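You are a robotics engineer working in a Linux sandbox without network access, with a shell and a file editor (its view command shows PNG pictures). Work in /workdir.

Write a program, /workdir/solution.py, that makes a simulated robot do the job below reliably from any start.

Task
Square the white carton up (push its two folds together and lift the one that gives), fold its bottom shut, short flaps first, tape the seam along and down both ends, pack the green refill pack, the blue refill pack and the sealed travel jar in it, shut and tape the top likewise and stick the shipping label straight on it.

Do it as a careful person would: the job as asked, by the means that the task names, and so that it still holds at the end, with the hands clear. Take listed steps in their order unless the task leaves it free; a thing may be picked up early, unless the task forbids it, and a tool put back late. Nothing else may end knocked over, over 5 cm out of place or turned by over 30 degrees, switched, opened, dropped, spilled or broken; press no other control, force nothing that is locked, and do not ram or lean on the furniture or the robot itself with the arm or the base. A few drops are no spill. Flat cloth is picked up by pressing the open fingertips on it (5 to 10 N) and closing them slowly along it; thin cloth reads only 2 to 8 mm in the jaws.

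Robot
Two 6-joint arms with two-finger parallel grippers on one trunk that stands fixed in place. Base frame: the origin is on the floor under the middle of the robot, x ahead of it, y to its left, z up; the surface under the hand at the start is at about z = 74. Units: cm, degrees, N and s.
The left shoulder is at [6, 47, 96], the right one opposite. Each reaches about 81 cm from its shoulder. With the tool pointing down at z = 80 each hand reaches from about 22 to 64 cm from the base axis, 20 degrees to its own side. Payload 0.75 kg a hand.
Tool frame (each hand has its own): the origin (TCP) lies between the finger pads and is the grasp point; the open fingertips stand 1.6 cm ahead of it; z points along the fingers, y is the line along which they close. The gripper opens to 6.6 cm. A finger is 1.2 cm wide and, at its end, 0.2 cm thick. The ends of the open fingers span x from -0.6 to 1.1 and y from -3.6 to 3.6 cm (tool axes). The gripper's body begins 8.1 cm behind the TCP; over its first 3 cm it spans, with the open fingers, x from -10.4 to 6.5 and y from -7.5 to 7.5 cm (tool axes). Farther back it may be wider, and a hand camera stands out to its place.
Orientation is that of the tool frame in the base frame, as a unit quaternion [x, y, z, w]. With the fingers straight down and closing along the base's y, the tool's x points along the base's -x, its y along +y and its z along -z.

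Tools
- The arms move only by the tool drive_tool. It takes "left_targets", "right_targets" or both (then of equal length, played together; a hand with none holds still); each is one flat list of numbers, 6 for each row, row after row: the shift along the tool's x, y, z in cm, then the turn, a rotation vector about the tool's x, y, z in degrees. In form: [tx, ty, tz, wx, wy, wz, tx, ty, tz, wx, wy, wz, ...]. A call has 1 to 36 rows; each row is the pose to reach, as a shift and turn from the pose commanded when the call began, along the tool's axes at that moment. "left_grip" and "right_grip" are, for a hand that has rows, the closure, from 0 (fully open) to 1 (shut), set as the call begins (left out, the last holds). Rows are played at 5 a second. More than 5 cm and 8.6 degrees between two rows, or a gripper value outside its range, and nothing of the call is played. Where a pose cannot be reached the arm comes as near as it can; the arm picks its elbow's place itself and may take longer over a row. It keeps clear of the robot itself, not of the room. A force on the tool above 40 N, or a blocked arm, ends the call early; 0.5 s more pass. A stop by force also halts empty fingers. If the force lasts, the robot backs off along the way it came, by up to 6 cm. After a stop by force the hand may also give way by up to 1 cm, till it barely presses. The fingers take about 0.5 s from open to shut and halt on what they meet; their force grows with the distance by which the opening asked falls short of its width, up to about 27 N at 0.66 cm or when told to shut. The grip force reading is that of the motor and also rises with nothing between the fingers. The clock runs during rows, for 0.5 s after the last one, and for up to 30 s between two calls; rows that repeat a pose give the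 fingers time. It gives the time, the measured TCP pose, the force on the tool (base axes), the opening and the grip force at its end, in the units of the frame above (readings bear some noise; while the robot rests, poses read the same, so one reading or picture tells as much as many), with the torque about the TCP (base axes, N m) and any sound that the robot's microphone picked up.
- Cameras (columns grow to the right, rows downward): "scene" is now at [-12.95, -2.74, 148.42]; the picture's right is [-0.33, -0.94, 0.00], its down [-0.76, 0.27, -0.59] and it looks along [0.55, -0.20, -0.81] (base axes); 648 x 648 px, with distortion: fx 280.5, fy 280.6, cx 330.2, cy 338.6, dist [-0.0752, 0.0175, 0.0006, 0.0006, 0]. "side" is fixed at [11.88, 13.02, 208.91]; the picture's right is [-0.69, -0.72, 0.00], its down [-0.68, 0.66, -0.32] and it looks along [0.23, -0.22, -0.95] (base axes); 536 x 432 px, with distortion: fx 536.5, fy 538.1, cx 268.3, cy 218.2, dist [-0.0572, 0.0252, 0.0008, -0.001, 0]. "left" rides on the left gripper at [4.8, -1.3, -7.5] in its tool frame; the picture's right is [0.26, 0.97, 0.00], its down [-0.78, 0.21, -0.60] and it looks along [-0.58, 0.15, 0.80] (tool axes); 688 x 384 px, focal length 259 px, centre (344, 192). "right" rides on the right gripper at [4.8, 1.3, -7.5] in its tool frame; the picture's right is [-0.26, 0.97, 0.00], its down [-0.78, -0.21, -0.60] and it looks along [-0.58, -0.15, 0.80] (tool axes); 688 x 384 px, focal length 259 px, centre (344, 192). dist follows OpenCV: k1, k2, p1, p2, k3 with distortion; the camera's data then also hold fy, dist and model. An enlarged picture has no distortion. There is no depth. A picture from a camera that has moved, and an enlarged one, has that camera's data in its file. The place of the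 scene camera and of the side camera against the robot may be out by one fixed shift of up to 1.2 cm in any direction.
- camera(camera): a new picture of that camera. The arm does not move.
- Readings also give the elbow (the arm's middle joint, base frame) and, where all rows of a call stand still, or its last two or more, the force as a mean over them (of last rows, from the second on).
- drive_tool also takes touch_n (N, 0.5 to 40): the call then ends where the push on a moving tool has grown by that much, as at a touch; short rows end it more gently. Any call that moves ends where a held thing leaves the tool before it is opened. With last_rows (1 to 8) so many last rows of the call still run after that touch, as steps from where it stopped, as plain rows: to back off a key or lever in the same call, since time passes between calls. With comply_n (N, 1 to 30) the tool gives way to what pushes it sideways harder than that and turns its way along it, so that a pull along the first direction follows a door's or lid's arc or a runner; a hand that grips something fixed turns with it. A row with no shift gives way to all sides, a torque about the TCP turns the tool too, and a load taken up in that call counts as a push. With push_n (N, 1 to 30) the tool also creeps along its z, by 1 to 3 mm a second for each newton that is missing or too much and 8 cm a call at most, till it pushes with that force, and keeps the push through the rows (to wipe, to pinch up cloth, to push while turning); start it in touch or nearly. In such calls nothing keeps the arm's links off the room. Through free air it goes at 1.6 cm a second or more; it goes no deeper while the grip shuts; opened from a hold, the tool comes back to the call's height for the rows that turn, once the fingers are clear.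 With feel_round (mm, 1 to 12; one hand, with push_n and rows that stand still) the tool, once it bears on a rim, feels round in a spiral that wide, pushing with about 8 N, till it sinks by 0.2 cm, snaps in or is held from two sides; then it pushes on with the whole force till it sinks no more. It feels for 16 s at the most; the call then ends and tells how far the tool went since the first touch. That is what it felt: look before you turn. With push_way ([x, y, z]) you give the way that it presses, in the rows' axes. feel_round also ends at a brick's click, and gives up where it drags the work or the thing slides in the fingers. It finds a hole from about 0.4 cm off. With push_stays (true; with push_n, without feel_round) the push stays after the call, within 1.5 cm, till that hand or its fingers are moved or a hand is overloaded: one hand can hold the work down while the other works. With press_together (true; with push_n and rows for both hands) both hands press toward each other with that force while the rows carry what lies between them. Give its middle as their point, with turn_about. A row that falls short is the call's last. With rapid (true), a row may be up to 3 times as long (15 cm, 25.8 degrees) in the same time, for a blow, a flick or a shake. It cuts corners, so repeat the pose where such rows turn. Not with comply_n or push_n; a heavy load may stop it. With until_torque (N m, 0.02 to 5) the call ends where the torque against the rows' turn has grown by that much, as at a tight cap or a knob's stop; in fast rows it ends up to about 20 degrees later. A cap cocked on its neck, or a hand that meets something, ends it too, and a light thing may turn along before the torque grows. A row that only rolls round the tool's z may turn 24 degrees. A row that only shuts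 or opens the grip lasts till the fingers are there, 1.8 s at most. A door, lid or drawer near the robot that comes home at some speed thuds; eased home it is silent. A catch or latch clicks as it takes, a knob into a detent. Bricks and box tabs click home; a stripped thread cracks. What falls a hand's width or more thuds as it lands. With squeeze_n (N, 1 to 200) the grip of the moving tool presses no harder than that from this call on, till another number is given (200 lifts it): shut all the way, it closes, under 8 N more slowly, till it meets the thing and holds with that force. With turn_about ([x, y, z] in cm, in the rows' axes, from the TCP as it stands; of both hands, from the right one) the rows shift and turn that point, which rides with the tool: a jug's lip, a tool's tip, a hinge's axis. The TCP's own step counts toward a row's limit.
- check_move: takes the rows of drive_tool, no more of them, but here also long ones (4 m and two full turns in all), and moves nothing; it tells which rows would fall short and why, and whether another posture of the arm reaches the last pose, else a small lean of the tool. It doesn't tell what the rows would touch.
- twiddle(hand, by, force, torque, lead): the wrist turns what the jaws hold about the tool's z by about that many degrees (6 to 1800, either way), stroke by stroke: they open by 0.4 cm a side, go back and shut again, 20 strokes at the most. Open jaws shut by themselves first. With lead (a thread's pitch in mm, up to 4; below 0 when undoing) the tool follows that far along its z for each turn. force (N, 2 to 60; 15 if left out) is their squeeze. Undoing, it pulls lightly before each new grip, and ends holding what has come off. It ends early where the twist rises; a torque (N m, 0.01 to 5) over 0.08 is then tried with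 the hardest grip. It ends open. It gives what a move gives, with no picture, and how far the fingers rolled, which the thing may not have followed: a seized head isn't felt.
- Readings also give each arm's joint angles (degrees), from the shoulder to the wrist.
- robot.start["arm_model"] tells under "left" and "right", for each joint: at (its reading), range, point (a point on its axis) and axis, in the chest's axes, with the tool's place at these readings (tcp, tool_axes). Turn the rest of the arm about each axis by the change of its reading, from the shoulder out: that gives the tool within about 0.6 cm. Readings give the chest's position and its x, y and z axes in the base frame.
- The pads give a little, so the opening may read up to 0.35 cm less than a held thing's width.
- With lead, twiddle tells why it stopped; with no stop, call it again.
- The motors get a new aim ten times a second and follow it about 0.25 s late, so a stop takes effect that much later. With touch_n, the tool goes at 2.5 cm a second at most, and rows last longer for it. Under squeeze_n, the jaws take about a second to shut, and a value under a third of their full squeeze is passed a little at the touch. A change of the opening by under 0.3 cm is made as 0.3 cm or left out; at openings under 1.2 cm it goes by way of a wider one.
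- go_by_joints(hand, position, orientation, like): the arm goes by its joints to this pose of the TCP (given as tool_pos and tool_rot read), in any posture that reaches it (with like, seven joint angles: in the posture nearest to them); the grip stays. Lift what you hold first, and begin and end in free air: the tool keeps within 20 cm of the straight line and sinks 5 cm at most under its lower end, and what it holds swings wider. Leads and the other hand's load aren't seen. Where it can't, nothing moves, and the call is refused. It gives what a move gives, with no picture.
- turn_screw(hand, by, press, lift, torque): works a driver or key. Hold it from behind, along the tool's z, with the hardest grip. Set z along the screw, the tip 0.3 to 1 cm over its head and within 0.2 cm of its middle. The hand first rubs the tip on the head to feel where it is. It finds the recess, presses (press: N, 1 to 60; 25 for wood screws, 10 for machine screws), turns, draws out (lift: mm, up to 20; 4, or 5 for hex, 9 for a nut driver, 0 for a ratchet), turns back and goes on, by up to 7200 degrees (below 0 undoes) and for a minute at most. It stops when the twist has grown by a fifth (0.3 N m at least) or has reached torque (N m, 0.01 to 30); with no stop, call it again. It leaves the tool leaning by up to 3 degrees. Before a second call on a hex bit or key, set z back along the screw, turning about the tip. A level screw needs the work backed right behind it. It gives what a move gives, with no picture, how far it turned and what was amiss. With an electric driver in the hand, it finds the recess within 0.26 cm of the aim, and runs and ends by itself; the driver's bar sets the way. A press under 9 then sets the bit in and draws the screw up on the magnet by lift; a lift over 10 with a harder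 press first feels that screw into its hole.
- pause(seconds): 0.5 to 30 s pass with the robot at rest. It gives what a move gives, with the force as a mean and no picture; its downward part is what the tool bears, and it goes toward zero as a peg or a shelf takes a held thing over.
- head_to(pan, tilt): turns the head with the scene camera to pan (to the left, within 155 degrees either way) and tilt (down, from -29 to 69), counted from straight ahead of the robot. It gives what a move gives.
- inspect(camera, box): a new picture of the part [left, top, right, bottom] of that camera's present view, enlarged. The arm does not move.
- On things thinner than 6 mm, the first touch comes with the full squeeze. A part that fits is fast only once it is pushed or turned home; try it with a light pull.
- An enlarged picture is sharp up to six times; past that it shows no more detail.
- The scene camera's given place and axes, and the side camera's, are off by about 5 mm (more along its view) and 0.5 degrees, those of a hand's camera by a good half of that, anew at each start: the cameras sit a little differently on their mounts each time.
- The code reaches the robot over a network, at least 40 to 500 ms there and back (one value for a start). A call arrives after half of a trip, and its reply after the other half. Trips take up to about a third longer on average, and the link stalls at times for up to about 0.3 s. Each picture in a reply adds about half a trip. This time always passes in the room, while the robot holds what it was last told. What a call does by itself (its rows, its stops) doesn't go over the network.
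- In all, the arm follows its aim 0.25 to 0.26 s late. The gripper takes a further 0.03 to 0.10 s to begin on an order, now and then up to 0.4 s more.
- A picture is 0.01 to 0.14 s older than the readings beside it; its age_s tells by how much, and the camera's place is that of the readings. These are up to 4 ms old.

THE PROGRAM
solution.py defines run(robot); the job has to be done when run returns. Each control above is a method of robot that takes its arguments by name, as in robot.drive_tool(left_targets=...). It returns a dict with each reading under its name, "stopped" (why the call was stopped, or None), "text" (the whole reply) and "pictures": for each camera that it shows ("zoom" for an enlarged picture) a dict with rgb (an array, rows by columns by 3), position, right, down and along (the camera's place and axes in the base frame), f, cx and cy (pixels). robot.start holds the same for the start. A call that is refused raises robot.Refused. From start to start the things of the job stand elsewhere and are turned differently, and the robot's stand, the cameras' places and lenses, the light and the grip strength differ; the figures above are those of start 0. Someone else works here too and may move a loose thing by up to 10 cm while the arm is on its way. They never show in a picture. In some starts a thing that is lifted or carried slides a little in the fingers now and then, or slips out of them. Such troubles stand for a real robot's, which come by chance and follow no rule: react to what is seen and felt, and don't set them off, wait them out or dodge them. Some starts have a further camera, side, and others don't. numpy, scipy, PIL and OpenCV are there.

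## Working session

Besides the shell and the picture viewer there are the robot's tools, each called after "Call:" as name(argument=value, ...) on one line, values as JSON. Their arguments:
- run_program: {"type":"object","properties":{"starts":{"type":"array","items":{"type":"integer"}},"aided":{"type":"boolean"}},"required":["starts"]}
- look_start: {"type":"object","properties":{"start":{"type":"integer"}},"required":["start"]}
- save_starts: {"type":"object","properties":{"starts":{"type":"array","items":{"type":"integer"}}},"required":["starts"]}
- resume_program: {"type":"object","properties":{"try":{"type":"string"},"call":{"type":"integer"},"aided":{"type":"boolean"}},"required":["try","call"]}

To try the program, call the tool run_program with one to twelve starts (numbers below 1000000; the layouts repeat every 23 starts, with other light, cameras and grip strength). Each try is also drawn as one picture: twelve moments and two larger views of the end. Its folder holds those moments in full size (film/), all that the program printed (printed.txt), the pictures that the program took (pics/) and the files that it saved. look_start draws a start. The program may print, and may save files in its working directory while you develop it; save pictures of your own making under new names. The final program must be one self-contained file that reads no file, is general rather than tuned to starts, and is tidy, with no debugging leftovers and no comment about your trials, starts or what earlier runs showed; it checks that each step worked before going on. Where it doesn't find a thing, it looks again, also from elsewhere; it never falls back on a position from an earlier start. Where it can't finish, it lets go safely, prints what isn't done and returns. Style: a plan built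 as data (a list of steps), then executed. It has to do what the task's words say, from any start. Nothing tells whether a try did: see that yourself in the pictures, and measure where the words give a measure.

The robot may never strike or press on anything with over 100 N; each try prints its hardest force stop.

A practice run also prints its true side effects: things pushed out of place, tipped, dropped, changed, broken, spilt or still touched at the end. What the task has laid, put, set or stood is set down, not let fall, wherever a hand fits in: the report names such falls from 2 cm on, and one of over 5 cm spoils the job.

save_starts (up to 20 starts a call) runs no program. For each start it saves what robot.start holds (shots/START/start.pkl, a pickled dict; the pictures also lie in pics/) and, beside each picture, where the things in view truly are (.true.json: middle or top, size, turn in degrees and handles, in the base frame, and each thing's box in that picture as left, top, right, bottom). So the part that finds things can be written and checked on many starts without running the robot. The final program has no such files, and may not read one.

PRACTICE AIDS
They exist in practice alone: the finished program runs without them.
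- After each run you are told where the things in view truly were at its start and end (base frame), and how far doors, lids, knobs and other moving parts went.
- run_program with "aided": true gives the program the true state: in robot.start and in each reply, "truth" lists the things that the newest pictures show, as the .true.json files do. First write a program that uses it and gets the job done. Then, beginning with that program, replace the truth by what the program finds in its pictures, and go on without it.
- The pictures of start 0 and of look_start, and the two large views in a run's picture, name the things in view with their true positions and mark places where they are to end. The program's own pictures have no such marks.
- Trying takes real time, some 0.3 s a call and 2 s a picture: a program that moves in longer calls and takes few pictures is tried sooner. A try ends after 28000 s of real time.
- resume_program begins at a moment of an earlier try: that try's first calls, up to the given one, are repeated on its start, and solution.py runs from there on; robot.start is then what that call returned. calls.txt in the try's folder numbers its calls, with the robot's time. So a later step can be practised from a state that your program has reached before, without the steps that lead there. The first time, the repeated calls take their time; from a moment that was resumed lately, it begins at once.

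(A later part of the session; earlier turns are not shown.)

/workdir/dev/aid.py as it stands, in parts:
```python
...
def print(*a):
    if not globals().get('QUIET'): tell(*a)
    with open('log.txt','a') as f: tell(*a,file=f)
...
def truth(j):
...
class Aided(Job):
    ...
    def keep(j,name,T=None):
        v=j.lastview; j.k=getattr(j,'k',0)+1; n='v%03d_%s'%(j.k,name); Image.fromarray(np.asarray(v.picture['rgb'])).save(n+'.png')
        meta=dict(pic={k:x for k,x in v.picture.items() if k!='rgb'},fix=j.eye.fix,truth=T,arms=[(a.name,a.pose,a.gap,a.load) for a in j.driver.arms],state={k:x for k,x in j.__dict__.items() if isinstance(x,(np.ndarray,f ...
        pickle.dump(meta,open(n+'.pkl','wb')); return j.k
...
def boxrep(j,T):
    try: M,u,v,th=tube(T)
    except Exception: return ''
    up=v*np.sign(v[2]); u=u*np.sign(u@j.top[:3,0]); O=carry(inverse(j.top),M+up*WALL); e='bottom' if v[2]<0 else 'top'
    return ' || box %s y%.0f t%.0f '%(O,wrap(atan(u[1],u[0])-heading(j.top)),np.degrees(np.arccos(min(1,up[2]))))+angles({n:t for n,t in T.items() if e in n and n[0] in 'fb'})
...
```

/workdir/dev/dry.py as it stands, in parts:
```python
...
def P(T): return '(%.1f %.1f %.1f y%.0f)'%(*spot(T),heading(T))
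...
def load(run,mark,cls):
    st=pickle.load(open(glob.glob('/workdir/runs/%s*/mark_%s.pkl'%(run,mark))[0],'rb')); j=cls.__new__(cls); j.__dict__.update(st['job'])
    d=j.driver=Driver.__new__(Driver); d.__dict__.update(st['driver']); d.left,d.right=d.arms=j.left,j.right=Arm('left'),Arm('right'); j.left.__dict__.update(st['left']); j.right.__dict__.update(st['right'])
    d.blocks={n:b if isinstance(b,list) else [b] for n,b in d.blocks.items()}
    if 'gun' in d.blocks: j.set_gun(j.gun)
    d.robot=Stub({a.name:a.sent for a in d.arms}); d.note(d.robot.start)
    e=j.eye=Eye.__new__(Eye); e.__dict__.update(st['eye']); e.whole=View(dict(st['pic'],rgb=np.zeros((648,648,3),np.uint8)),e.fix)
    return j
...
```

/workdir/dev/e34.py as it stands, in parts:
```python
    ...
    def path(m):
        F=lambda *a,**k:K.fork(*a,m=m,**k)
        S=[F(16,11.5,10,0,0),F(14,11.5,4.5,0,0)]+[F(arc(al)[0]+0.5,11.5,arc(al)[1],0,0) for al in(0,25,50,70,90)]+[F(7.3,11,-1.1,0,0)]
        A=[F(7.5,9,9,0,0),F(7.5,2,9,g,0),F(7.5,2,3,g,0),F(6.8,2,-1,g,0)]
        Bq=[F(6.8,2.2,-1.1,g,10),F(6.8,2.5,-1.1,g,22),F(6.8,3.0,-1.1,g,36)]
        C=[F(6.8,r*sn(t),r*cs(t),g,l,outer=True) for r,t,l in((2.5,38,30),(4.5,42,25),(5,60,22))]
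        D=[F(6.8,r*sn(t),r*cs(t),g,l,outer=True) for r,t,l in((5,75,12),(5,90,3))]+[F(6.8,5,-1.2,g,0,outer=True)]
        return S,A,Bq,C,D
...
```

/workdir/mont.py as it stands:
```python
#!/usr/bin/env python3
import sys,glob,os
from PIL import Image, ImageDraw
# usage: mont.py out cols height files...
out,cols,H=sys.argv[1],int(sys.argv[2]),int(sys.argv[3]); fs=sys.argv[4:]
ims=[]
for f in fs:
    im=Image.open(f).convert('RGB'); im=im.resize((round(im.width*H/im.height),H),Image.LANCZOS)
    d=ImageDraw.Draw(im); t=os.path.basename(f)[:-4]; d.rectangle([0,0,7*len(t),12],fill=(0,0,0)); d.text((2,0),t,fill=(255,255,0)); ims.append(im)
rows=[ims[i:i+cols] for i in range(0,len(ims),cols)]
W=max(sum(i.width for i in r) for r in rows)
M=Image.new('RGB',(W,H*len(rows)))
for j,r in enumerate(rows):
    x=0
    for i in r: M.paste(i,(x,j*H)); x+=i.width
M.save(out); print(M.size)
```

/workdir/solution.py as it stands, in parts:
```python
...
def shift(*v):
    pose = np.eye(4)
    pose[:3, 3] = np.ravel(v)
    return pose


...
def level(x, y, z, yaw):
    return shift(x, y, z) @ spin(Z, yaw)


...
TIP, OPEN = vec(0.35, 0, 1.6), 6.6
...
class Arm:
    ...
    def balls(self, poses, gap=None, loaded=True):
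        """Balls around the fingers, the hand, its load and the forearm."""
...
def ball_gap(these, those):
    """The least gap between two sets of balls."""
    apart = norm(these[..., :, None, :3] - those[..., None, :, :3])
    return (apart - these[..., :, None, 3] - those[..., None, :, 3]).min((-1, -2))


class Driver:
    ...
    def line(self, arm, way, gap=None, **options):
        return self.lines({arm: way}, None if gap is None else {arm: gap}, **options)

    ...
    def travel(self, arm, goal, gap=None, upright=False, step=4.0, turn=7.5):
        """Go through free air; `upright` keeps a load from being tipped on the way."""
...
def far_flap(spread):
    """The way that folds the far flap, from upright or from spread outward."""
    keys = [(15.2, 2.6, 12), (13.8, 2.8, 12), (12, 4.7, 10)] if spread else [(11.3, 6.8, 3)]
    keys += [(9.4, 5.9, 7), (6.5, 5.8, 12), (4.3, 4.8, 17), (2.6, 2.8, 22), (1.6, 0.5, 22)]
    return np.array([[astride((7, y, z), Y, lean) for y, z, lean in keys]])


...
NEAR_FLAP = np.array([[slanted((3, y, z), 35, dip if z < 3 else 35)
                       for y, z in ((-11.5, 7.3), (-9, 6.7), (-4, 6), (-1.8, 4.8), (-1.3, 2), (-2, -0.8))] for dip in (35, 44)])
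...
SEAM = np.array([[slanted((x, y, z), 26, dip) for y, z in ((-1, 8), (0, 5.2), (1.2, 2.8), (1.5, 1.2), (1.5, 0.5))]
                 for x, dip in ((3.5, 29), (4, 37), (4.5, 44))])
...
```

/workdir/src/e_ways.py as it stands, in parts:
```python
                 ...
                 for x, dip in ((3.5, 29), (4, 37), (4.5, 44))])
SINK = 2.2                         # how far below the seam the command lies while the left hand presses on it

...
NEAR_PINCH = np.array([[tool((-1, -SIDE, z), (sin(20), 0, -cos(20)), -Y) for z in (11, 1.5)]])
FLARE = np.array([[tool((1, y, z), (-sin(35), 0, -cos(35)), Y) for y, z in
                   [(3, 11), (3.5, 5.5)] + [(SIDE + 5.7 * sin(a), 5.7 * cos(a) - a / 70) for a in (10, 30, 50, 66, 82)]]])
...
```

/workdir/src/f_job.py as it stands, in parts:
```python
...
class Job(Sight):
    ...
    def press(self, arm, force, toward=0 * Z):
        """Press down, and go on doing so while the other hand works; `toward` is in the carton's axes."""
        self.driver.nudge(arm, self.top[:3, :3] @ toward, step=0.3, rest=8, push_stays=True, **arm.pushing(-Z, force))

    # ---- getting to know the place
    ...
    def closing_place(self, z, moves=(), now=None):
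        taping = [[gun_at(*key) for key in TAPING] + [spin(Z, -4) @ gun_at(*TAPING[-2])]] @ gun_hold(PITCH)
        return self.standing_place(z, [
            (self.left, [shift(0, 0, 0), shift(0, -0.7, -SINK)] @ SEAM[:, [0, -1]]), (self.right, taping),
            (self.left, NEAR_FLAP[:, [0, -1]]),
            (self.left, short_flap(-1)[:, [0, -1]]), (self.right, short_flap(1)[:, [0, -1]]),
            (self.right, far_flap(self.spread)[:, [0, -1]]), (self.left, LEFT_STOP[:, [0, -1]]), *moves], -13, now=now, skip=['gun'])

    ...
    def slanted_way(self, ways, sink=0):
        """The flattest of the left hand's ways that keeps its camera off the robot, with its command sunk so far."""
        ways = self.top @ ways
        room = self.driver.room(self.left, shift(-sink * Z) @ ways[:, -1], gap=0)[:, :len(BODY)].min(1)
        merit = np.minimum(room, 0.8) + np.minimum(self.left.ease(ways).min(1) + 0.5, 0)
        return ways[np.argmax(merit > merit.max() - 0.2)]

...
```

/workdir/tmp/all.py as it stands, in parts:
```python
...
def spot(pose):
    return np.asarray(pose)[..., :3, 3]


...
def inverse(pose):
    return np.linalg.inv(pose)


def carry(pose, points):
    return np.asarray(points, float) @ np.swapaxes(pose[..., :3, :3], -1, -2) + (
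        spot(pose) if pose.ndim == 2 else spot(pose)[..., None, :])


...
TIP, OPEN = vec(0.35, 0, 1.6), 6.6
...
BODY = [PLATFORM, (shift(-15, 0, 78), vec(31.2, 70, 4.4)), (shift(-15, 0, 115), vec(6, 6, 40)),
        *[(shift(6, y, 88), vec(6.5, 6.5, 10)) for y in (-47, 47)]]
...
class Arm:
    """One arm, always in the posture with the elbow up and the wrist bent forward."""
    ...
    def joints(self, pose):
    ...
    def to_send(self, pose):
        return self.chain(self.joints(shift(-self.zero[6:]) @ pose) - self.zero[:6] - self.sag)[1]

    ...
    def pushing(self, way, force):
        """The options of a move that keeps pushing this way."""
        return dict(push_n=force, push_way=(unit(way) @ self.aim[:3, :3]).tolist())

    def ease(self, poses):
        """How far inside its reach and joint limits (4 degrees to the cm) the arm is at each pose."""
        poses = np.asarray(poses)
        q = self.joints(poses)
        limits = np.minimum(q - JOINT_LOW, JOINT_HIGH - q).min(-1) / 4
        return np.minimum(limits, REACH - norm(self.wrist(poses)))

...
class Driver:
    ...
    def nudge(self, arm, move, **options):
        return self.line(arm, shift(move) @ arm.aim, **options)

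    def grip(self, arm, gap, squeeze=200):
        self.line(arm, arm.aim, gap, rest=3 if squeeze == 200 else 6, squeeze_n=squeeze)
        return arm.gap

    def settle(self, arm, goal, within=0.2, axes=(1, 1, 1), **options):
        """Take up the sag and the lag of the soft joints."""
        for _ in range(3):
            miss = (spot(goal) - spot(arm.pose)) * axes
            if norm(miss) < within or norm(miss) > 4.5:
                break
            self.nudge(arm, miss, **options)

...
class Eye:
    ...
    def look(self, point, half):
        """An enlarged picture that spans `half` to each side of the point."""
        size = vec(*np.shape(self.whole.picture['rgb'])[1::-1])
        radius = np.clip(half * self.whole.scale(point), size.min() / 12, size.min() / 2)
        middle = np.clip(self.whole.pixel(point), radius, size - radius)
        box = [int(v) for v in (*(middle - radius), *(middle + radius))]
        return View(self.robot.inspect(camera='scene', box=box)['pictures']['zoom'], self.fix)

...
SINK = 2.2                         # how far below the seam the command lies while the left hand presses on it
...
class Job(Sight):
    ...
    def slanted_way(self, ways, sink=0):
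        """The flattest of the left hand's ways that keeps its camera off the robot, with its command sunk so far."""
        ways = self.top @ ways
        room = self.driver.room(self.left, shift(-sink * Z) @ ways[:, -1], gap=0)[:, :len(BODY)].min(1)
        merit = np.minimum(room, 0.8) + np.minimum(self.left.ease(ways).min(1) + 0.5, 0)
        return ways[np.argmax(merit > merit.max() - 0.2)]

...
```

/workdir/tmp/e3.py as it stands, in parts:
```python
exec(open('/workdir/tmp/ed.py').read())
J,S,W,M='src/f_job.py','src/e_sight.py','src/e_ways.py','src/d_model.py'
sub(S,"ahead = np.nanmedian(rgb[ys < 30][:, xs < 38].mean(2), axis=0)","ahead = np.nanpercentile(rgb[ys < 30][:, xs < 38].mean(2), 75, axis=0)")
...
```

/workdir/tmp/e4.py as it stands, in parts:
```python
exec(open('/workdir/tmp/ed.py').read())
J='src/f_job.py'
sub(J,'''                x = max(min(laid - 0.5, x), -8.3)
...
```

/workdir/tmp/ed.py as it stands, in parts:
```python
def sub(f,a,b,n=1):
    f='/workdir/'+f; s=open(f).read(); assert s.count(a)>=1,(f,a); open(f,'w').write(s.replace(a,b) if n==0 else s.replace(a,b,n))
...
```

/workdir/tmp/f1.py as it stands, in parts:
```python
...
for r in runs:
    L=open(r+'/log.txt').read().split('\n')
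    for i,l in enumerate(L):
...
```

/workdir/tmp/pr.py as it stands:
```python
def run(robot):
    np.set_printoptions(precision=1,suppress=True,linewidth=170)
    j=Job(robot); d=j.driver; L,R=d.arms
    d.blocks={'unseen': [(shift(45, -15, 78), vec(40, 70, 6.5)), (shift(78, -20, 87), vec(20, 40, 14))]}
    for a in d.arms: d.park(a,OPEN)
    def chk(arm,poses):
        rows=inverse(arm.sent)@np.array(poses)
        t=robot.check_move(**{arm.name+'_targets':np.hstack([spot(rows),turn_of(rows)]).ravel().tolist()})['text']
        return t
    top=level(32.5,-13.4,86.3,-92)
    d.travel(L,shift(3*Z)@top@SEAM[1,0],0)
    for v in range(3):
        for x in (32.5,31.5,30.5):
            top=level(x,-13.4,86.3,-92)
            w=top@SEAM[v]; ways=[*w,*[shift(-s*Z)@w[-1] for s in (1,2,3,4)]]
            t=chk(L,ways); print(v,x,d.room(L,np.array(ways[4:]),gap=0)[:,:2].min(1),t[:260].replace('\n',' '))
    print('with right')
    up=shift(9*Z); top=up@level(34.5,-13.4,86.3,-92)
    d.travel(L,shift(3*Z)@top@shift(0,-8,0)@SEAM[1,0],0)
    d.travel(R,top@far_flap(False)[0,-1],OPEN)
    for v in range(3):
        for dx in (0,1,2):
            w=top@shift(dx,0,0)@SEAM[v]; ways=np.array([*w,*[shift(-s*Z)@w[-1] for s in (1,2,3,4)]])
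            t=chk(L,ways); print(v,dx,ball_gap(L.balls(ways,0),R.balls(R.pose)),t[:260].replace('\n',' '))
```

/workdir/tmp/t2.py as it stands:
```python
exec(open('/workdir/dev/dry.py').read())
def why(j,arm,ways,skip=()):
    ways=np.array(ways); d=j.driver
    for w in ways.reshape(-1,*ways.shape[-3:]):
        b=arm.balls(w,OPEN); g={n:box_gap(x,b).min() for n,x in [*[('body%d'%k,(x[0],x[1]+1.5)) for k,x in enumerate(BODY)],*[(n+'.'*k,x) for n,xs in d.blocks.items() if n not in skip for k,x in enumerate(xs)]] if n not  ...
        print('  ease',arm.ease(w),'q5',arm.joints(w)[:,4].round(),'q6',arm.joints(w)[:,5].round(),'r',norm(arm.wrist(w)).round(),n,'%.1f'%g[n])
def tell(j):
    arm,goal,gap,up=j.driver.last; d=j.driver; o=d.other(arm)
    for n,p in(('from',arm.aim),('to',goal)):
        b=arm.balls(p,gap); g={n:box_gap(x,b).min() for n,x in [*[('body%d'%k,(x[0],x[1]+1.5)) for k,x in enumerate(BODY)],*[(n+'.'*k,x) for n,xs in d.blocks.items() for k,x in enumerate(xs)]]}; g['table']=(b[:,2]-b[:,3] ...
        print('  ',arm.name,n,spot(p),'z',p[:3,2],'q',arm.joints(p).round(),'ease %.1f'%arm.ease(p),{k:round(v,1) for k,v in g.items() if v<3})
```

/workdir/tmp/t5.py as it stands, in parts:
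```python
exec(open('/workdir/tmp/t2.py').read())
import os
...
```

Call:
run_program(starts=[1231], aided=true)

```text
start 1231: the program crashed; ended at 18 s after 16 calls; force stops 0; side effects: none; picture: runs/159_start1231/film.png
truly, at the start (base frame, cm): white carton middle [40.0, -12.5, 74.2], turned -90.0 degrees; refill pack middle [26.2, 9.2, 76.0], turned 78.0 degrees; white carton inside top [34.5, -12.5, 81.8], turned -90.0 degrees; refill pack middle [37.0, 10.0, 76.0], turned -93.0 degrees; sealed travel jar middle [27.2, 27.3, 79.1], turned 106.0 degrees; shipping label middle [50.0, 14.0, 81.5], turned -90.0 degrees; white carton left bottom flap middle [30.5, -9.0, 74.8], turned to 0.0 degrees (shut 90.0, open 0.0); white carton left wall middle [40.0, -9.0, 74.8], turned to 2.0 degrees (shut 90.0, open 0.0); white carton front bottom flap middle [30.1, -12.5, 74.2], turned to 0.0 degrees (shut 90.0, open 0.0); white carton left top flap middle [49.5, -9.0, 74.8], turned to 0.0 degrees (shut 90.0, open 0.0); white carton back bottom flap middle [30.1, -27.5, 75.1], turned to 0.0 degrees (shut 90.0, open 0.0); white carton front top flap middle [49.9, -12.5, 74.2], turned to 0.0 degrees (shut 90.0, open 0.0); white carton back wall middle [40.0, -27.5, 75.1], turned to 178.0 degrees (shut 90.0, open 0.0); white carton back top flap middle [49.9, -27.5, 75.1], turned to 0.0 degrees (shut 90.0, open 0.0); label feeder middle [52.6, 14.0, 77.7], turned -90.0 degrees
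truly, at the end (base frame, cm): white carton middle [40.0, -12.5, 74.2], turned -90.0 degrees; refill pack middle [26.2, 9.2, 76.0], turned 78.0 degrees; white carton inside top [34.5, -12.5, 81.8], turned -90.0 degrees; refill pack middle [37.0, 10.0, 76.0], turned -93.0 degrees; sealed travel jar middle [27.2, 27.3, 79.1], turned 106.0 degrees; shipping label middle [50.0, 14.0, 81.5], turned -90.0 degrees; white carton front bottom flap middle [30.1, -12.5, 74.2], turned to 0.0 degrees (shut 90.0, open 0.0); white carton left bottom flap middle [30.5, -9.0, 74.8], turned to 0.0 degrees (shut 90.0, open 0.0); white carton back bottom flap middle [30.1, -27.5, 75.1], turned to 0.0 degrees (shut 90.0, open 0.0); white carton left wall middle [40.0, -9.0, 74.8], turned to 2.0 degrees (shut 90.0, open 0.0); white carton back wall middle [40.0, -27.5, 75.1], turned to 178.0 degrees (shut 90.0, open 0.0); white carton right bottom flap middle [30.5, -31.0, 74.4], turned to -0.0 degrees (shut 90.0, open 0.0); white carton right wall middle [40.0, -31.0, 74.4], turned to 2.0 degrees (shut 90.0, open 0.0); white carton left top flap middle [49.5, -9.0, 74.8], turned to 0.0 degrees (shut 90.0, open 0.0); white carton front top flap middle [49.9, -12.5, 74.2], turned to 0.0 degrees (shut 90.0, open 0.0); white carton back top flap middle [49.9, -27.5, 75.1], turned to 0.0 degrees (shut 90.0, open 0.0)
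truly, parts that move: white carton left bottom flap turns from 90 (shut) to 0 (open) degrees: 0 at the start, 0 to 0 on the way, 0 at the end; white carton left wall turns from 90 (shut) to 0 (open) degrees: 2 at the start, 2 to 2 on the way, 2 at the end; white carton front bottom flap turns from 90 (shut) to 0 (open) degrees: 0 at the start, 0 to 0 on the way, 0 at the end; white carton left top flap turns from 90 (shut) to 0 (open) degrees: 0 at the start, 0 to 0 on the way, 0 at the end; white carton back bottom flap turns from 90 (shut) to 0 (open) degrees: 0 at the start, 0 to 0 on the way, 0 at the end; white carton front top flap turns from 90 (shut) to 0 (open) degrees: 0 at the start, 0 to 0 on the way, 0 at the end; white carton back wall turns from 90 (shut) to 0 (open) degrees: 178 at the start, 178 to 178 on the way, 178 at the end; white carton back top flap turns from 90 (shut) to 0 (open) degrees: 0 at the start, 0 to 0 on the way, 0 at the end
he robot's body; short by 0.8 cm and 0.0 degrees; no clear posture reaches the last pose from here; it does with the tool turned by [-10.0, -7.0, -9.0] degrees about the base axes)
0 30.5 [-0.9 -1.6 -2.5 -3.2 -3.4] left hand would fall short: row 5, 6, 7, 8, 9 (row 5: the arm would meet the robot's body; short by 0.9 cm and 0.0 degrees; no clear posture reaches the last pose from here; it does with the tool turned by [-13.0, 7.0, -26.0] degrees about the base axes)
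1 32.5 [ 2.2  1.4  0.5 -0.2 -0.8] left hand would fall short: row 7, 8, 9 (row 7: the arm would meet the robot's body; short by 0.4 cm and 0.0 degrees; no clear posture reaches the last pose from here; it does with the tool turned by [-7.0, -13.0, 0.0] degrees about the base axes)
1 31.5 [ 1.6  0.8 -0.  -0.9 -1.6] left hand would fall short: row 7, 8, 9 (row 7: the arm would meet the robot's body; short by 0.6 cm and 0.0 degrees; no clear posture reaches the last pose from here; it does with the tool turned by [-21.0, -13.0, -17.0] degrees about the base axes)
1 30.5 [ 1.1  0.2 -0.7 -1.4 -2.2] left hand would fall short: row 7, 8, 9 (row 7: the arm would meet the robot's body; short by 0.7 cm and 0.0 degrees; no clear posture reaches the last pose from here; it does with the tool turned by [-1.0, 12.0, -8.0] degrees about the base axes)
2 32.5 [3.9 3.1 2.3 1.5 0.7] every row is in reach
2 31.5 [3.4 2.5 1.7 0.9 0.1] left hand would fall short: row 9 (row 9: the arm would meet the robot's body; short by 0.5 cm and 0.0 degrees; no clear posture reaches the last pose from here; it does with the tool turned by [-9.0, 5.0, -11.0] degrees about the base axes)
2 30.5 [ 3.   2.1  1.2  0.3 -0.5] left hand would fall short: row 9 (row 9: the arm would meet the robot's body; short by 0.9 cm and 0.0 degrees; no clear posture reaches the last pose from here; it does with the tool turned by [-18.0, 10.0, -22.0] degrees about the base axes)
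with right
Traceback (most recent call last):
  File "solution.py", line 2477, in run
    d.travel(L,shift(3*Z)@top@shift(0,-8,0)@SEAM[1,0],0)
    ~~~~~~~~^^^^^^^^^^^^^^^^^^^^^^^^^^^^^^^^^^^^^^^^^^^^
  File "solution.py", line 438, in travel
    raise Trouble(f'the {arm.name} arm cannot reach far enough')
<run_path>.Trouble: the left arm cannot reach far enough
```

```bash
cd /workdir; python3 mont.py tmp/m.png 3 450 runs/158_start1225/v066_top.png runs/158_start1225/v067_top.png runs/158_start1225/v068_trouble.png
```

```text
(1350, 450)
```

View /workdir/tmp/m.png

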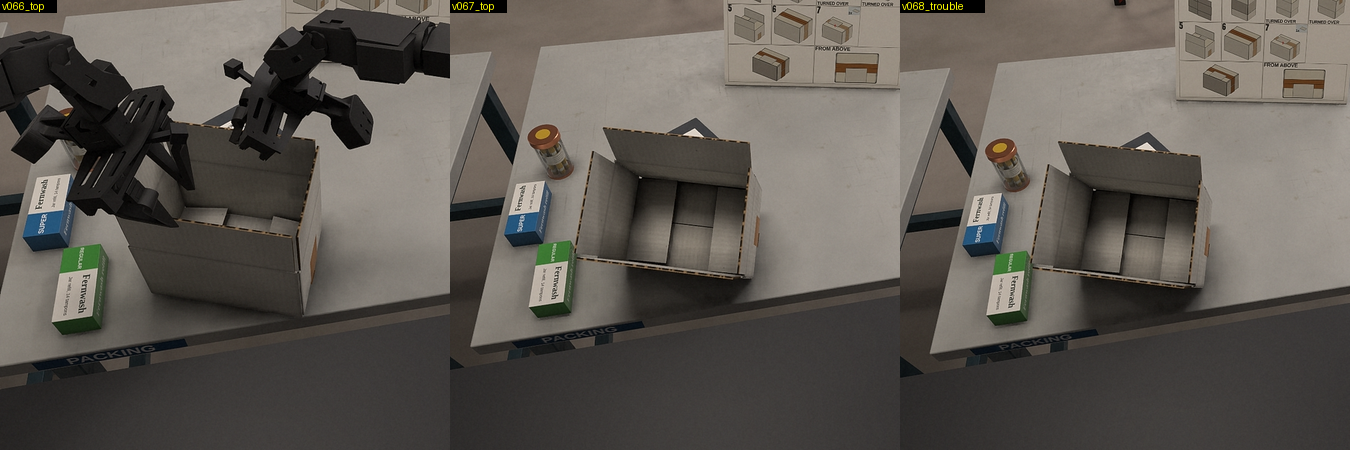

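```bash
cd /workdir; python3 - <<'EOF'
s=open('tmp/pr.py').read()
a=s.index("    for v in range(3):\n        for x"); b=s.index("    for v in range(3):\n        for dx")
s=s[:a]+'''    top=level(34.5,-13.4,86.3,-92)
    d.travel(L,top@NEAR_FLAP[0,0],0)
    d.travel(R,top@far_flap(False)[0,-1],OPEN)
    for h in (0,-1.5):
      d.line(R,shift(h*Z)@top@far_flap(False)[0,-1]); print('right',h)
      for v in range(3):
        for dx in (-1,0,1,2):
            w=top@shift(dx,0,0)@SEAM[v]; ways=np.array([*w,*[shift(-s*Z)@w[-1] for s in (1,2)]])
            t=chk(L,ways); print(v,dx,ball_gap(L.balls(ways,0),R.balls(R.pose)),t[:110].replace('\\n',' ').replace('left hand would fall ',''))
'''
open('tmp/pr.py','w').write(s)
EOF
cat src/[a-f]*.py tmp/pr.py > solution.py
```

```text
(no output)
```

Call:
run_program(starts=[1231], aided=true)

```text
start 1231: the program ran to its end; ended at 26 s after 35 calls; force stops 0; side effects: none; picture: runs/160_start1231/film.png
truly, at the start (base frame, cm): white carton middle [40.0, -12.5, 74.2], turned -90.0 degrees; refill pack middle [26.2, 9.2, 76.0], turned 78.0 degrees; white carton inside top [34.5, -12.5, 81.8], turned -90.0 degrees; refill pack middle [37.0, 10.0, 76.0], turned -93.0 degrees; sealed travel jar middle [27.2, 27.3, 79.1], turned 106.0 degrees; shipping label middle [50.0, 14.0, 81.5], turned -90.0 degrees; white carton left bottom flap middle [30.5, -9.0, 74.8], turned to 0.0 degrees (shut 90.0, open 0.0); white carton left wall middle [40.0, -9.0, 74.8], turned to 2.0 degrees (shut 90.0, open 0.0); white carton front bottom flap middle [30.1, -12.5, 74.2], turned to 0.0 degrees (shut 90.0, open 0.0); white carton left top flap middle [49.5, -9.0, 74.8], turned to 0.0 degrees (shut 90.0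, open 0.0); white carton back bottom flap middle [30.1, -27.5, 75.1], turned to 0.0 degrees (shut 90.0, open 0.0); white carton front top flap middle [49.9, -12.5, 74.2], turned to 0.0 degrees (shut 90.0, open 0.0); white carton back wall middle [40.0, -27.5, 75.1], turned to 178.0 degrees (shut 90.0, open 0.0); white carton back top flap middle [49.9, -27.5, 75.1], turned to 0.0 degrees (shut 90.0, open 0.0); label feeder middle [52.6, 14.0, 77.7], turned -90.0 degrees
truly, at the end (base frame, cm): white carton middle [40.0, -12.5, 74.2], turned -90.0 degrees; refill pack middle [26.2, 9.2, 76.0], turned 78.0 degrees; white carton inside top [34.5, -12.5, 81.8], turned -90.0 degrees; refill pack middle [37.0, 10.0, 76.0], turned -93.0 degrees; sealed travel jar middle [27.2, 27.3, 79.1], turned 106.0 degrees; shipping label middle [50.0, 14.0, 81.5], turned -90.0 degrees; white carton back wall middle [40.0, -27.5, 75.1], turned to 178.0 degrees (shut 90.0, open 0.0); white carton back bottom flap middle [30.1, -27.5, 75.1], turned to 0.0 degrees (shut 90.0, open 0.0); white carton left wall middle [40.0, -9.0, 74.8], turned to 2.0 degrees (shut 90.0, open 0.0); white carton back top flap middle [49.9, -27.5, 75.1], turned to 0.0 degrees (shut 90.0, open 0.0); white carton front bottom flap middle [30.1, -12.5, 74.2], turned to 0.0 degrees (shut 90.0, open 0.0); white carton front top flap middle [49.9, -12.5, 74.2], turned to 0.0 degrees (shut 90.0, open 0.0); white carton left bottom flap middle [30.5, -9.0, 74.8], turned to 0.0 degrees (shut 90.0, open 0.0); white carton left top flap middle [49.5, -9.0, 74.8], turned to 0.0 degrees (shut 90.0, open 0.0); blue tape gun middle [40.9, -52.6, 76.9], turned 10.0 degrees; leaflet middle [74.9, -20.0, 87.3], turned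 -90.0 degrees
truly, parts that move: white carton left bottom flap turns from 90 (shut) to 0 (open) degrees: 0 at the start, 0 to 0 on the way, 0 at the end; white carton left wall turns from 90 (shut) to 0 (open) degrees: 2 at the start, 2 to 2 on the way, 2 at the end; white carton front bottom flap turns from 90 (shut) to 0 (open) degrees: 0 at the start, 0 to 0 on the way, 0 at the end; white carton left top flap turns from 90 (shut) to 0 (open) degrees: 0 at the start, 0 to 0 on the way, 0 at the end; white carton back bottom flap turns from 90 (shut) to 0 (open) degrees: 0 at the start, 0 to 0 on the way, 0 at the end; white carton front top flap turns from 90 (shut) to 0 (open) degrees: 0 at the start, 0 to 0 on the way, 0 at the end; white carton back wall turns from 90 (shut) to 0 (open) degrees: 178 at the start, 178 to 178 on the way, 178 at the end; white carton back top flap turns from 90 (shut) to 0 (open) degrees: 0 at the start, 0 to 0 on the way, 0 at the end
right 0
0 -1 [3.6 2.7 2.9 3.3 3.5 3.6 3.8] every row is in reach
0 0 [2.9 1.8 2.1 2.3 2.5 2.6 2.9] every row is in reach
0 1 [2.3 1.1 1.3 1.4 1.5 1.6 2. ] every row is in reach
0 2 [1.8 0.5 0.4 0.5 0.5 0.7 1.3] every row is in reach
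1 -1 [3.2 2.2 2.4 2.8 3.  3.1 3.3] every row is in reach
1 0 [2.6 1.4 1.7 1.8 2.  2.1 2.4] every row is in reach
1 1 [2.  0.7 0.8 0.9 1.  1.1 1.5] every row is in reach
1 2 [ 1.6  0.2 -0.1  0.1  0.   0.2  0.8] every row is in reach
2 -1 [2.9 1.8 2.  2.3 2.5 2.5 2.7] every row is in reach
2 0 [2.3 1.  1.2 1.3 1.5 1.6 1.8] every row is in reach
2 1 [1.8 0.4 0.3 0.4 0.5 0.6 0.9] short: row 1, 2, 3, 5, 6, 7 (row 1: the arm is stretched; short by 1.0 cm and 1.0 degrees
2 2 [ 1.5 -0.1 -0.5 -0.3 -0.4 -0.3  0.3] short: row 1, 2, 3, 4, 5, 6, 7 (row 1: the arm is stretched; short by 2.0 cm and 2.0 degr
right -1.5
0 -1 [3.7 2.7 2.3 2.9 3.1 3.3 3.4] every row is in reach
0 0 [3.  1.9 1.5 2.1 2.1 2.4 2.4] every row is in reach
0 1 [2.5 1.2 0.7 1.1 1.2 1.5 1.5] every row is in reach
0 2 [2.  0.7 0.  0.2 0.3 0.5 0.5] every row is in reach
1 -1 [3.3 2.3 1.8 2.4 2.6 2.8 2.9] every row is in reach
1 0 [2.7 1.5 1.  1.6 1.6 1.9 1.9] every row is in reach
1 1 [2.2 0.9 0.3 0.6 0.7 1.  0.9] every row is in reach
1 2 [ 1.8  0.4 -0.3 -0.2 -0.2  0.1 -0. ] every row is in reach
2 -1 [2.9 1.9 1.4 1.9 2.1 2.3 2.4] every row is in reach
2 0 [2.4 1.2 0.6 1.1 1.1 1.4 1.4] every row is in reach
2 1 [ 1.9  0.6 -0.1  0.2  0.2  0.5  0.4] short: row 1, 2, 3, 5, 6, 7 (row 1: the arm is stretched; short by 1.0 cm and 1.0 degrees
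2 2 [ 1.6  0.2 -0.6 -0.7 -0.6 -0.2 -0.5] short: row 1, 2, 3, 4, 5, 6, 7 (row 1: the arm is stretched; short by 2.0 cm and 2.0 degr
```

```bash
cd /workdir; cat > tmp/t6.py <<'EOF'
exec(open('/workdir/tmp/t2.py').read())
import os,re
for d in sorted(glob.glob('/workdir/runs/15[458]_*')):
    if not os.path.exists(d+'/mark_21.pkl'): continue
    log=open(d+'/log.txt').read(); part=log.split('#20 fold')[1].split('#21 shut')[0]
    first=part.split('TROUBLE')[0]; tops=re.findall(r'top \((\S+) (\S+) (\S+) y(\S+)\)',first)
    top=level(*map(float,tops[-1] if 'TROUBLE' in part else tops[-2]))
    j=load(os.path.basename(d),20,Dry); j.top=top; L=j.left
    ways=top@SEAM; w=j.slanted_way(SEAM,SINK); k=[np.allclose(w,x) for x in ways].index(True)
    room=lambda p:j.driver.room(L,p,gap=0)[:, :len(BODY)].min(1)
    print(os.path.basename(d),P(top),k,'true',room(ways[:,-1]),'motor',room(L.to_send(ways[:,-1])),'ease',L.ease(ways).min(1),L.ease(L.to_send(ways)).min(1),'BAD' if 'meet' in first else '')
EOF
python3 tmp/t6.py
```

```text
154_start1176 (31.5 -13.0 86.3 y-91) 2 true [-0.3  1.5  3.4] motor [0.2 2.2 4.1] ease [ 3.   1.2 -0.7] [ 2.8  1.  -0.8] 
154_start1182 (31.3 -11.8 86.3 y-93) 2 true [-0.3  1.5  3.3] motor [0.1 2.1 4. ] ease [4.7 2.9 1. ] [4.4 2.6 0.7] 
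154_start1184 (33.0 -13.1 86.3 y-93) 1 true [0.7 2.5 4.2] motor [1.1 3.  4.6] ease [ 3.3  1.4 -0.6] [ 3.2  1.3 -0.6] 
154_start1186 (35.6 -16.3 86.3 y-98) 0 true [3.2 4.5 6. ] motor [4.9 6.1 7.3] ease [ 0.7 -1.1 -3.1] [ 0.7 -1.  -1.6] 
154_start1190 (36.2 -16.3 86.3 y-98) 0 true [3.7 4.9 6.4] motor [4.5 5.8 6.8] ease [ 0.6 -1.2 -3.2] [ 0.2 -1.6 -1.6] 
154_start1191 (31.6 -11.4 86.3 y-94) 2 true [-0.2  1.7  3.5] motor [0.6 2.4 4.2] ease [5.  3.5 1.5] [5.1 3.3 1.3] 
154_start1192 (32.4 -12.9 86.3 y-92) 2 true [0.2 2.1 3.8] motor [0.9 2.7 4.5] ease [ 3.3  1.4 -0.5] [ 3.3  1.4 -0.5] 
154_start1193 (28.5 -10.1 86.3 y-87) 2 true [-1.8  0.5  2.5] motor [-1.   1.3  3.3] ease [5.  3.3 1.5] [4.8 3.2 1.4] 
154_start1194 (35.2 -14.6 86.3 y-99) 0 true [2.9 4.2 5.8] motor [4.6 5.9 7.5] ease [ 2.7  0.9 -1.1] [ 2.6  0.7 -1.2] 
155_start1196 (32.0 -11.4 86.3 y-94) 2 true [0.1 1.9 3.7] motor [1.1 2.8 4.6] ease [5.  3.4 1.5] [5.1 3.3 1.3] 
155_start1198 (32.9 -13.4 86.3 y-94) 1 true [0.7 2.5 4.2] motor [1.6 3.3 4.9] ease [ 3.3  1.4 -0.6] [ 3.   1.1 -0.8] 
155_start1200 (32.8 -12.5 86.3 y-94) 1 true [0.6 2.4 4.1] motor [1.1 2.9 4.6] ease [4.2 2.2 0.3] [ 3.7  1.8 -0.1] 
155_start1203 (33.0 -13.3 86.3 y-94) 1 true [0.8 2.5 4.3] motor [0.9 2.7 4.4] ease [ 3.3  1.4 -0.5] [ 3.1  1.2 -0.7] 
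155_start1204 (31.4 -11.4 86.3 y-93) 2 true [-0.3  1.5  3.4] motor [-0.1  1.8  3.7] ease [4.9 3.3 1.3] [4.6 2.7 0.8] 
155_start1206 (32.8 -13.3 86.3 y-94) 1 true [0.6 2.4 4.1] motor [0.9 2.8 4.6] ease [ 3.4  1.5 -0.5] [ 3.2  1.3 -0.6] BAD
155_start1210 (31.8 -12.9 86.3 y-93) 2 true [-0.1  1.8  3.6] motor [-0.2  1.8  3.7] ease [ 3.7  1.8 -0.2] [ 3.4  1.5 -0.4] 
155_start1216 (28.4 -10.1 86.3 y-86) 2 true [-1.8  0.5  2.5] motor [-1.   1.3  3.3] ease [4.7 3.  1.3] [4.4 2.8 1.1] 
158_start1220 (33.3 -13.4 86.3 y-94) 1 true [1.  2.7 4.4] motor [2.4 4.  5.8] ease [ 3.2  1.3 -0.7] [ 3.1  1.2 -0.8] 
158_start1222 (32.8 -13.1 86.3 y-91) 1 true [0.5 2.3 4. ] motor [0.9 2.8 4.7] ease [ 2.7  0.9 -1. ] [ 2.5  0.7 -1.2] BAD
158_start1224 (33.1 -13.4 86.3 y-90) 1 true [0.6 2.5 4.2] motor [0.5 2.4 4.2] ease [ 2.1  0.3 -1.6] [ 1.9  0.1 -1.6] BAD
158_start1230 (31.9 -11.2 86.3 y-91) 2 true [-0.1  1.7  3.6] motor [0.5 2.3 4.2] ease [4.7 2.9 1. ] [4.6 2.7 0.8] 
158_start1231 (32.3 -13.2 86.3 y-91) 1 true [0.1 2.  3.8] motor [0.5 2.5 4.4] ease [ 2.7  0.9 -1. ] [ 2.5  0.7 -1.1] BAD
158_start1234 (32.3 -13.6 86.3 y-92) 1 true [0.2 2.  3.8] motor [0.9 2.6 4.4] ease [ 2.6  0.7 -1.2] [ 2.5  0.6 -1.2] BAD
158_start1235 (32.3 -13.2 86.3 y-93) 2 true [0.2 2.1 3.8] motor [1.1 2.9 4.6] ease [ 3.3  1.4 -0.6] [ 3.3  1.4 -0.5] 
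158_start1238 (32.4 -13.1 86.3 y-92) 2 true [0.2 2.1 3.8] motor [0.9 2.8 4.6] ease [ 3.1  1.2 -0.7] [ 3.1  1.2 -0.7] 
158_start1241 (32.1 -13.0 86.3 y-91) 2 true [0.  1.9 3.7] motor [0.6 2.5 4.3] ease [ 2.9  1.1 -0.8] [ 2.9  1.  -0.8] 
```

```bash
cd /workdir; ls runs/158_start1231 | grep -v "^v[0-9]\|^mark"; cat > tmp/t6.py <<'EOF'
exec(open('/workdir/tmp/t2.py').read())
for r,v in (('158_start1231','v087_trouble'),('158_start1224','v091_trouble'),('158_start1234','v089_trouble')):
    m=pickle.load(open('/workdir/runs/%s/%s.pkl'%(r,v),'rb')); top=m['state']['top']; j=load(r,20,Dry)
    for n,p,g,l in m['arms']: print(n,carry(inverse(top)@p,TIP),(inverse(top)@p)[:3,:3].T.round(2).tolist(),Arm(n).joints(p))
    (n,p,g,l),(n2,p2,g2,l2)=m['arms']; print(ball_gap(j.left.balls(p,g),j.right.balls(p2,g2)))
print((SEAM[1,-1])[:3,:3].T.round(2).tolist())
EOF
python3 tmp/t6.py; python3 mont.py tmp/m.png 3 500 runs/158_start1231/v087_trouble.png runs/158_start1231/v086_top.png runs/158_start1224/v091_trouble.png
```

```text
calls.txt
film
film.png
log.txt
pics
printed.txt
solution.py
left [4.9 2.1 0.6] [[0.23, 0.52, 0.82], [0.9, -0.44, 0.02], [0.38, 0.73, -0.57]] [-77.7  59.5  44.5  56.4  49.2 100.2]
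right [8.3 4.6 3.4] [[-1.0, -0.02, -0.0], [-0.02, 0.92, -0.38], [0.01, -0.38, -0.92]] [ 32.8  25.8  85.4  11.8  88.3 120.1]
3.8325111992941188
left [4.7 1.9 0.7] [[0.24, 0.52, 0.82], [0.9, -0.44, 0.02], [0.38, 0.73, -0.57]] [-77.1  60.6  42.   55.2  50.  101.8]
right [ 7.6  4.8 -0.5] [[-1.0, -0.01, 0.01], [-0.01, 0.93, -0.37], [-0.0, -0.37, -0.93]] [ 32.7  30.2  85.6  11.8  82.6 118.8]
1.8963121152408124
left [4.7 2.1 0.7] [[0.23, 0.52, 0.82], [0.9, -0.44, 0.02], [0.37, 0.73, -0.57]] [-77.5  59.6  44.1  55.6  48.5 101.6]
right [8.  4.7 2. ] [[-1.0, -0.01, -0.01], [-0.01, 0.92, -0.39], [0.02, -0.39, -0.92]] [ 32.5  26.8  86.7  12.   86.2 121. ]
3.0222614261328364
[[0.26, 0.54, 0.8], [0.9, -0.44, 0.0], [0.35, 0.72, -0.6]]
(1500, 500)
```

View /workdir/tmp/m.png

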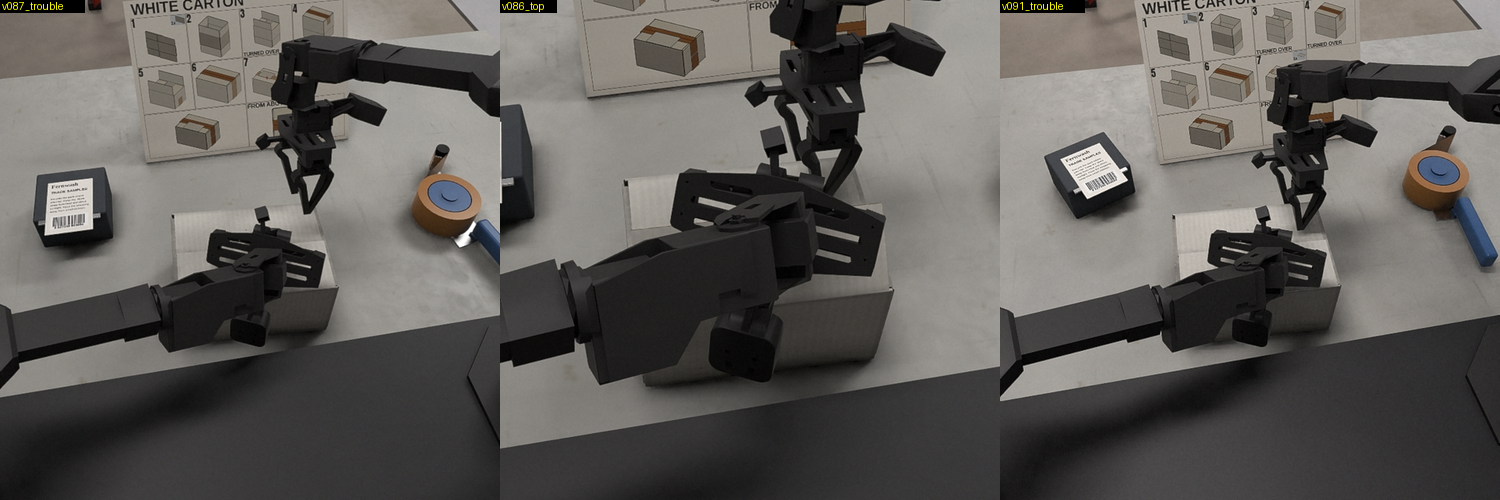

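```bash
cd /workdir; cat > tmp/e1.py <<'EOF'
exec(open('/workdir/tmp/ed.py').read())
f='src/f_job.py'
sub(f,'''        self.driver.nudge(arm, self.top[:3, :3] @ toward, step=0.3, rest=8, push_stays=True, **arm.pushing(-Z, force))
''','''        for share, move in (1, self.top[:3, :3] @ toward), (0.7, 0 * Z), (0.5, 0 * Z):
            if self.driver.nudge(arm, move, step=0.3, rest=8, push_stays=True, **arm.pushing(-Z, share * force)):
                return
''')
sub(f,'''"""Press down, and go on doing so while the other hand works; `toward` is in the carton's axes."""''',
'''"""Press down as hard as the arm can up to this force, and go on doing so; `toward` is in the carton's axes."""''')
sub(f,"np.minimum(self.left.ease(ways).min(1) + 0.5, 0)","np.minimum(self.left.ease(ways).min(1) + 1.3, 0)")
sub(f,"shift(0, -0.7, -SINK)] @ SEAM","shift(0, -0.7, -0.75 * SINK)] @ SEAM")
sub('src/e_ways.py',"SINK = 2.2 ","SINK = 3.0 ")
EOF
python3 tmp/e1.py; cat > dev/s2.py <<'EOF'
LOUD=()
def sp(j):
    driver,left,right=j.driver,j.left,j.right
    def rp(k):
        T=truth(j); j.lastview=j.eye.look(spot(j.top),24); n=j.keep('sp',T)
        print(k,n,*['%s %s e %s F %s'%(a.name[0],carry(inverse(j.top)@a.pose,TIP),(spot(a.pose)-spot(a.aim))@j.top[:3,:3],a.force@j.top[:3,:3]) for a in driver.arms],boxrep(j,T))
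    pinch, flare = j.top @ NEAR_PINCH[0], j.top @ FLARE[0]
    driver.travel(left, pinch[0], 5)
    driver.travel(right, flare[0], 0)
    for arm, way in (left, pinch), (right, flare):
        driver.settle(arm, way[0], 0.6)
    driver.line(left, pinch[1], step=1.5)
    driver.grip(left, 0); rp('pinched')
    for k in range(1,len(flare)):
        driver.line(right, flare[k], step=0.8); rp(k)
    driver.line(right, flare[3], 2.5); rp('back')
    driver.line(right, shift(7 * Z) @ flare[2], 2.5); rp('up')
    driver.line(left, [pinch[1], pinch[0]], 5, step=1.2); rp('left up')
STEPS=[('x',)]*15+[('sp',)]
EOF
./dv.sh dev/s2.py 158_start1225 15
```

```text
158_start1225 call 375
```

Call:
resume_program(try="158_start1225", call=375, aided=true)

```text
start 1225: the program ran to its end; ended at 845 s after 43 calls; force stops 0; side effects: order box front top is still touched; picture: runs/161_start1225/film.png
truly, at the start (base frame, cm): refill pack middle [32.7, -15.0, 76.0], turned -104.0 degrees; white carton inside top [48.2, -18.2, 81.8], turned -92.0 degrees; refill pack middle [31.2, -0.3, 76.0], turned -91.0 degrees; sealed travel jar middle [32.5, 17.5, 79.1], turned 90.0 degrees; shipping label middle [52.8, 2.6, 81.5], turned -59.0 degrees; white carton back bottom flap middle [43.1, -33.0, 75.1], turned to 0.0 degrees (shut 90.0, open 0.0); white carton front bottom flap middle [43.8, -18.0, 74.2], turned to 0.0 degrees (shut 90.0, open 0.0); white carton left bottom flap middle [44.3, -14.5, 74.8], turned to 0.0 degrees (shut 90.0, open 0.0); white carton back wall middle [53.0, -33.4, 75.1], turned to 178.0 degrees (shut 90.0, open 0.0); label feeder middle [55.0, 3.9, 77.7], turned -59.0 degrees; white carton left wall middle [53.8, -14.9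, 74.8], turned to 2.0 degrees (shut 90.0, open 0.0); white carton back top flap middle [62.9, -33.8, 75.1], turned to 0.0 degrees (shut 90.0, open 0.0); white carton front top flap middle [63.5, -18.9, 74.2], turned to 0.0 degrees (shut 90.0, open 0.0); white carton left top flap middle [63.3, -15.3, 74.8], turned to 0.0 degrees (shut 90.0, open 0.0)
truly, at the end (base frame, cm): white carton middle [45.3, 1.7, 88.6], turned -101.0 degrees; refill pack middle [33.8, 27.7, 76.0], turned 180.0 degrees; white carton inside top [38.8, 3.7, 82.1], turned -101.0 degrees; refill pack middle [48.3, 33.8, 76.0], turned -1.0 degrees; sealed travel jar middle [60.0, 30.1, 79.1], turned 91.0 degrees; shipping label middle [53.1, 2.6, 82.7], turned -59.0 degrees; white carton front top flap middle [45.9, 0.6, 98.0], turned to -34.0 degrees (shut 90.0, open 0.0); white carton back top flap middle [28.8, 3.8, 96.0], turned to -0.6 degrees (shut 90.0, open 0.0); white carton left top flap middle [38.5, 13.3, 97.9], turned to 0.9 degrees (shut 90.0, open 0.0); white carton back wall middle [30.4, 4.5, 86.3], turned to 91.6 degrees (shut 90.0, open 0.0); white carton right top flap middle [34.2, -8.5, 95.6], turned to -0.3 degrees (shut 90.0, open 0.0); white carton left wall middle [40.0, 14.0, 88.6], turned to 88.4 degrees (shut 90.0, open 0.0); white carton front bottom flap middle [42.6, 3.0, 82.1], turned to 90.6 degrees (shut 90.0, open 0.0); white carton right wall middle [35.7, -7.8, 86.3], turned to 88.4 degrees (shut 90.0, open 0.0); white carton right bottom flap middle [37.2, -3.8, 81.8], turned to 101.2 degrees (shut 90.0, open 0.0); white carton left bottom flap middle [40.2, 10.7, 83.1], turned to 97.4 degrees (shut 90.0, open 0.0)
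truly, parts that move: white carton back bottom flap turns from 90 (shut) to 0 (open) degrees: 0 at the start, -6 to 90.9 on the way, 90.5 at the end; white carton front bottom flap turns from 90 (shut) to 0 (open) degrees: 0 at the start, 0 to 90.7 on the way, 90.6 at the end; white carton left bottom flap turns from 90 (shut) to 0 (open) degrees: 0 at the start, 0 to 172 on the way, 97.4 at the end; white carton back wall turns from 90 (shut) to 0 (open) degrees: 178 at the start, 45 to 178 on the way, 91.6 at the end; white carton left wall turns from 90 (shut) to 0 (open) degrees: 2 at the start, 2 to 135 on the way, 88.4 at the end; white carton back top flap turns from 90 (shut) to 0 (open) degrees: 0 at the start, -1.9 to 11.9 on the way, -0.6 at the end; white carton front top flap turns from 90 (shut) to 0 (open) degrees: 0 at the start, -53.9 to 4.5 on the way, -34 at the end; white carton left top flap turns from 90 (shut) to 0 (open) degrees: 0 at the start, -1.9 to 1.1 on the way, 0.9 at the end
pinched 66 l [-0.8 -7.7  2. ] e [ 0.2 -0.   0.5] F [-1.7 -4.8  3.2] r [ 1.1  2.8 10.9] e [ 0.1 -0.2 -0.1] F [ 8.1 -2.5  0.5]  || box [-0.3  0.2  0. ] y-0 t0 btf=0 ftf=0
1 67 l [-0.8 -7.7  2. ] e [0.2 0.  0.5] F [-1.1 -3.6  2.8] r [0.9 3.3 5.8] e [-0.1 -0.2  0.2] F [-2.3  0.1  4.4]  || box [-0.3  0.2  0. ] y-0 t0 btf=0 ftf=0
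2 68 l [-1.  -7.3  2. ] e [0.  0.3 0.5] F [0.2 1.3 3.8] r [0.7 6.9 5.3] e [-0.3 -1.7 -0.2] F [12.  -7.5 -0.6]  || box [-0.6  0.5 -0. ] y1 t0 btf=-1 ftf=-8
3 69 l [-1.1 -7.2  2. ] e [-0.1  0.4  0.5] F [0.5 1.2 4.6] r [0.5 8.6 4.9] e [-0.5 -1.9  0.4] F [12.7 -9.8  3.8]  || box [-0.8  0.6 -0. ] y1 t0 btf=-1 ftf=-21
4 70 l [-1.1 -7.2  2. ] e [-0.1  0.5  0.5] F [0.1 1.4 5.2] r [ 0.2 10.1  3.7] e [-0.8 -1.9  0.7] F [ 8.5 -8.4  7.7]  || box [-0.8  0.6 -0. ] y1 t0 btf=-1 ftf=-35
5 71 l [-1.1 -7.1  2. ] e [-0.1  0.5  0.5] F [-0.1  1.9  4.1] r [-0.4  9.6  2.5] e [-1.4 -3.2  1.1] F [ 12.5 -10.8  11.1]  || box [-0.9  0.7  0. ] y1 t0 btf=-1 ftf=-41
6 72 l [-1.1 -7.1  2. ] e [-0.1  0.6  0.5] F [1.1 3.9 5.7] r [-1.1  9.1  1.5] e [-2.1 -4.1  1.8] F [  7.1 -11.2  15.4]  || box [-0.9  0.7  0. ] y1 t0 btf=-1 ftf=-47
back 73 l [-0.8 -7.1  2.1] e [0.1 0.5 0.6] F [3.9 4.  2. ] r [0.1 7.8 2.4] e [-0.9 -2.7 -2.1] F [-20.2   2.8  -7.4]  || box [-0.1  0.7  0.4] y-2 t3 btf=0 ftf=-42
up 74 l [ 0.3 -8.   2.2] e [ 1.3 -0.3  0.7] F [5.5 0.7 5.4] r [0.9 6.3 6.4] e [-0.2 -2.3 -6. ] F [-21.1   2.  -24.1]  || box [ 0.8 -0.4  2.4] y-1 t16 btf=11 ftf=-53
left up 75 l [-1.1 -7.9 10.2] e [-0.  -0.2 -0.8] F [ 0.5  0.6 -6.5] r [ 1.2  8.4 10. ] e [ 0.2 -0.2 -2.4] F [-4.3  1.5 -6.3]  || box [2.2 1.9 7.1] y9 t10 btf=0 ftf=-34
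#16 sp done: call 418 t=844 cpu 4 margin 1.4 rss 104
```

```bash
cd /workdir; python3 mont.py tmp/m.png 3 560 runs/161_start1225/v07[0-5]_sp.png
```

```text
(1680, 1120)
```

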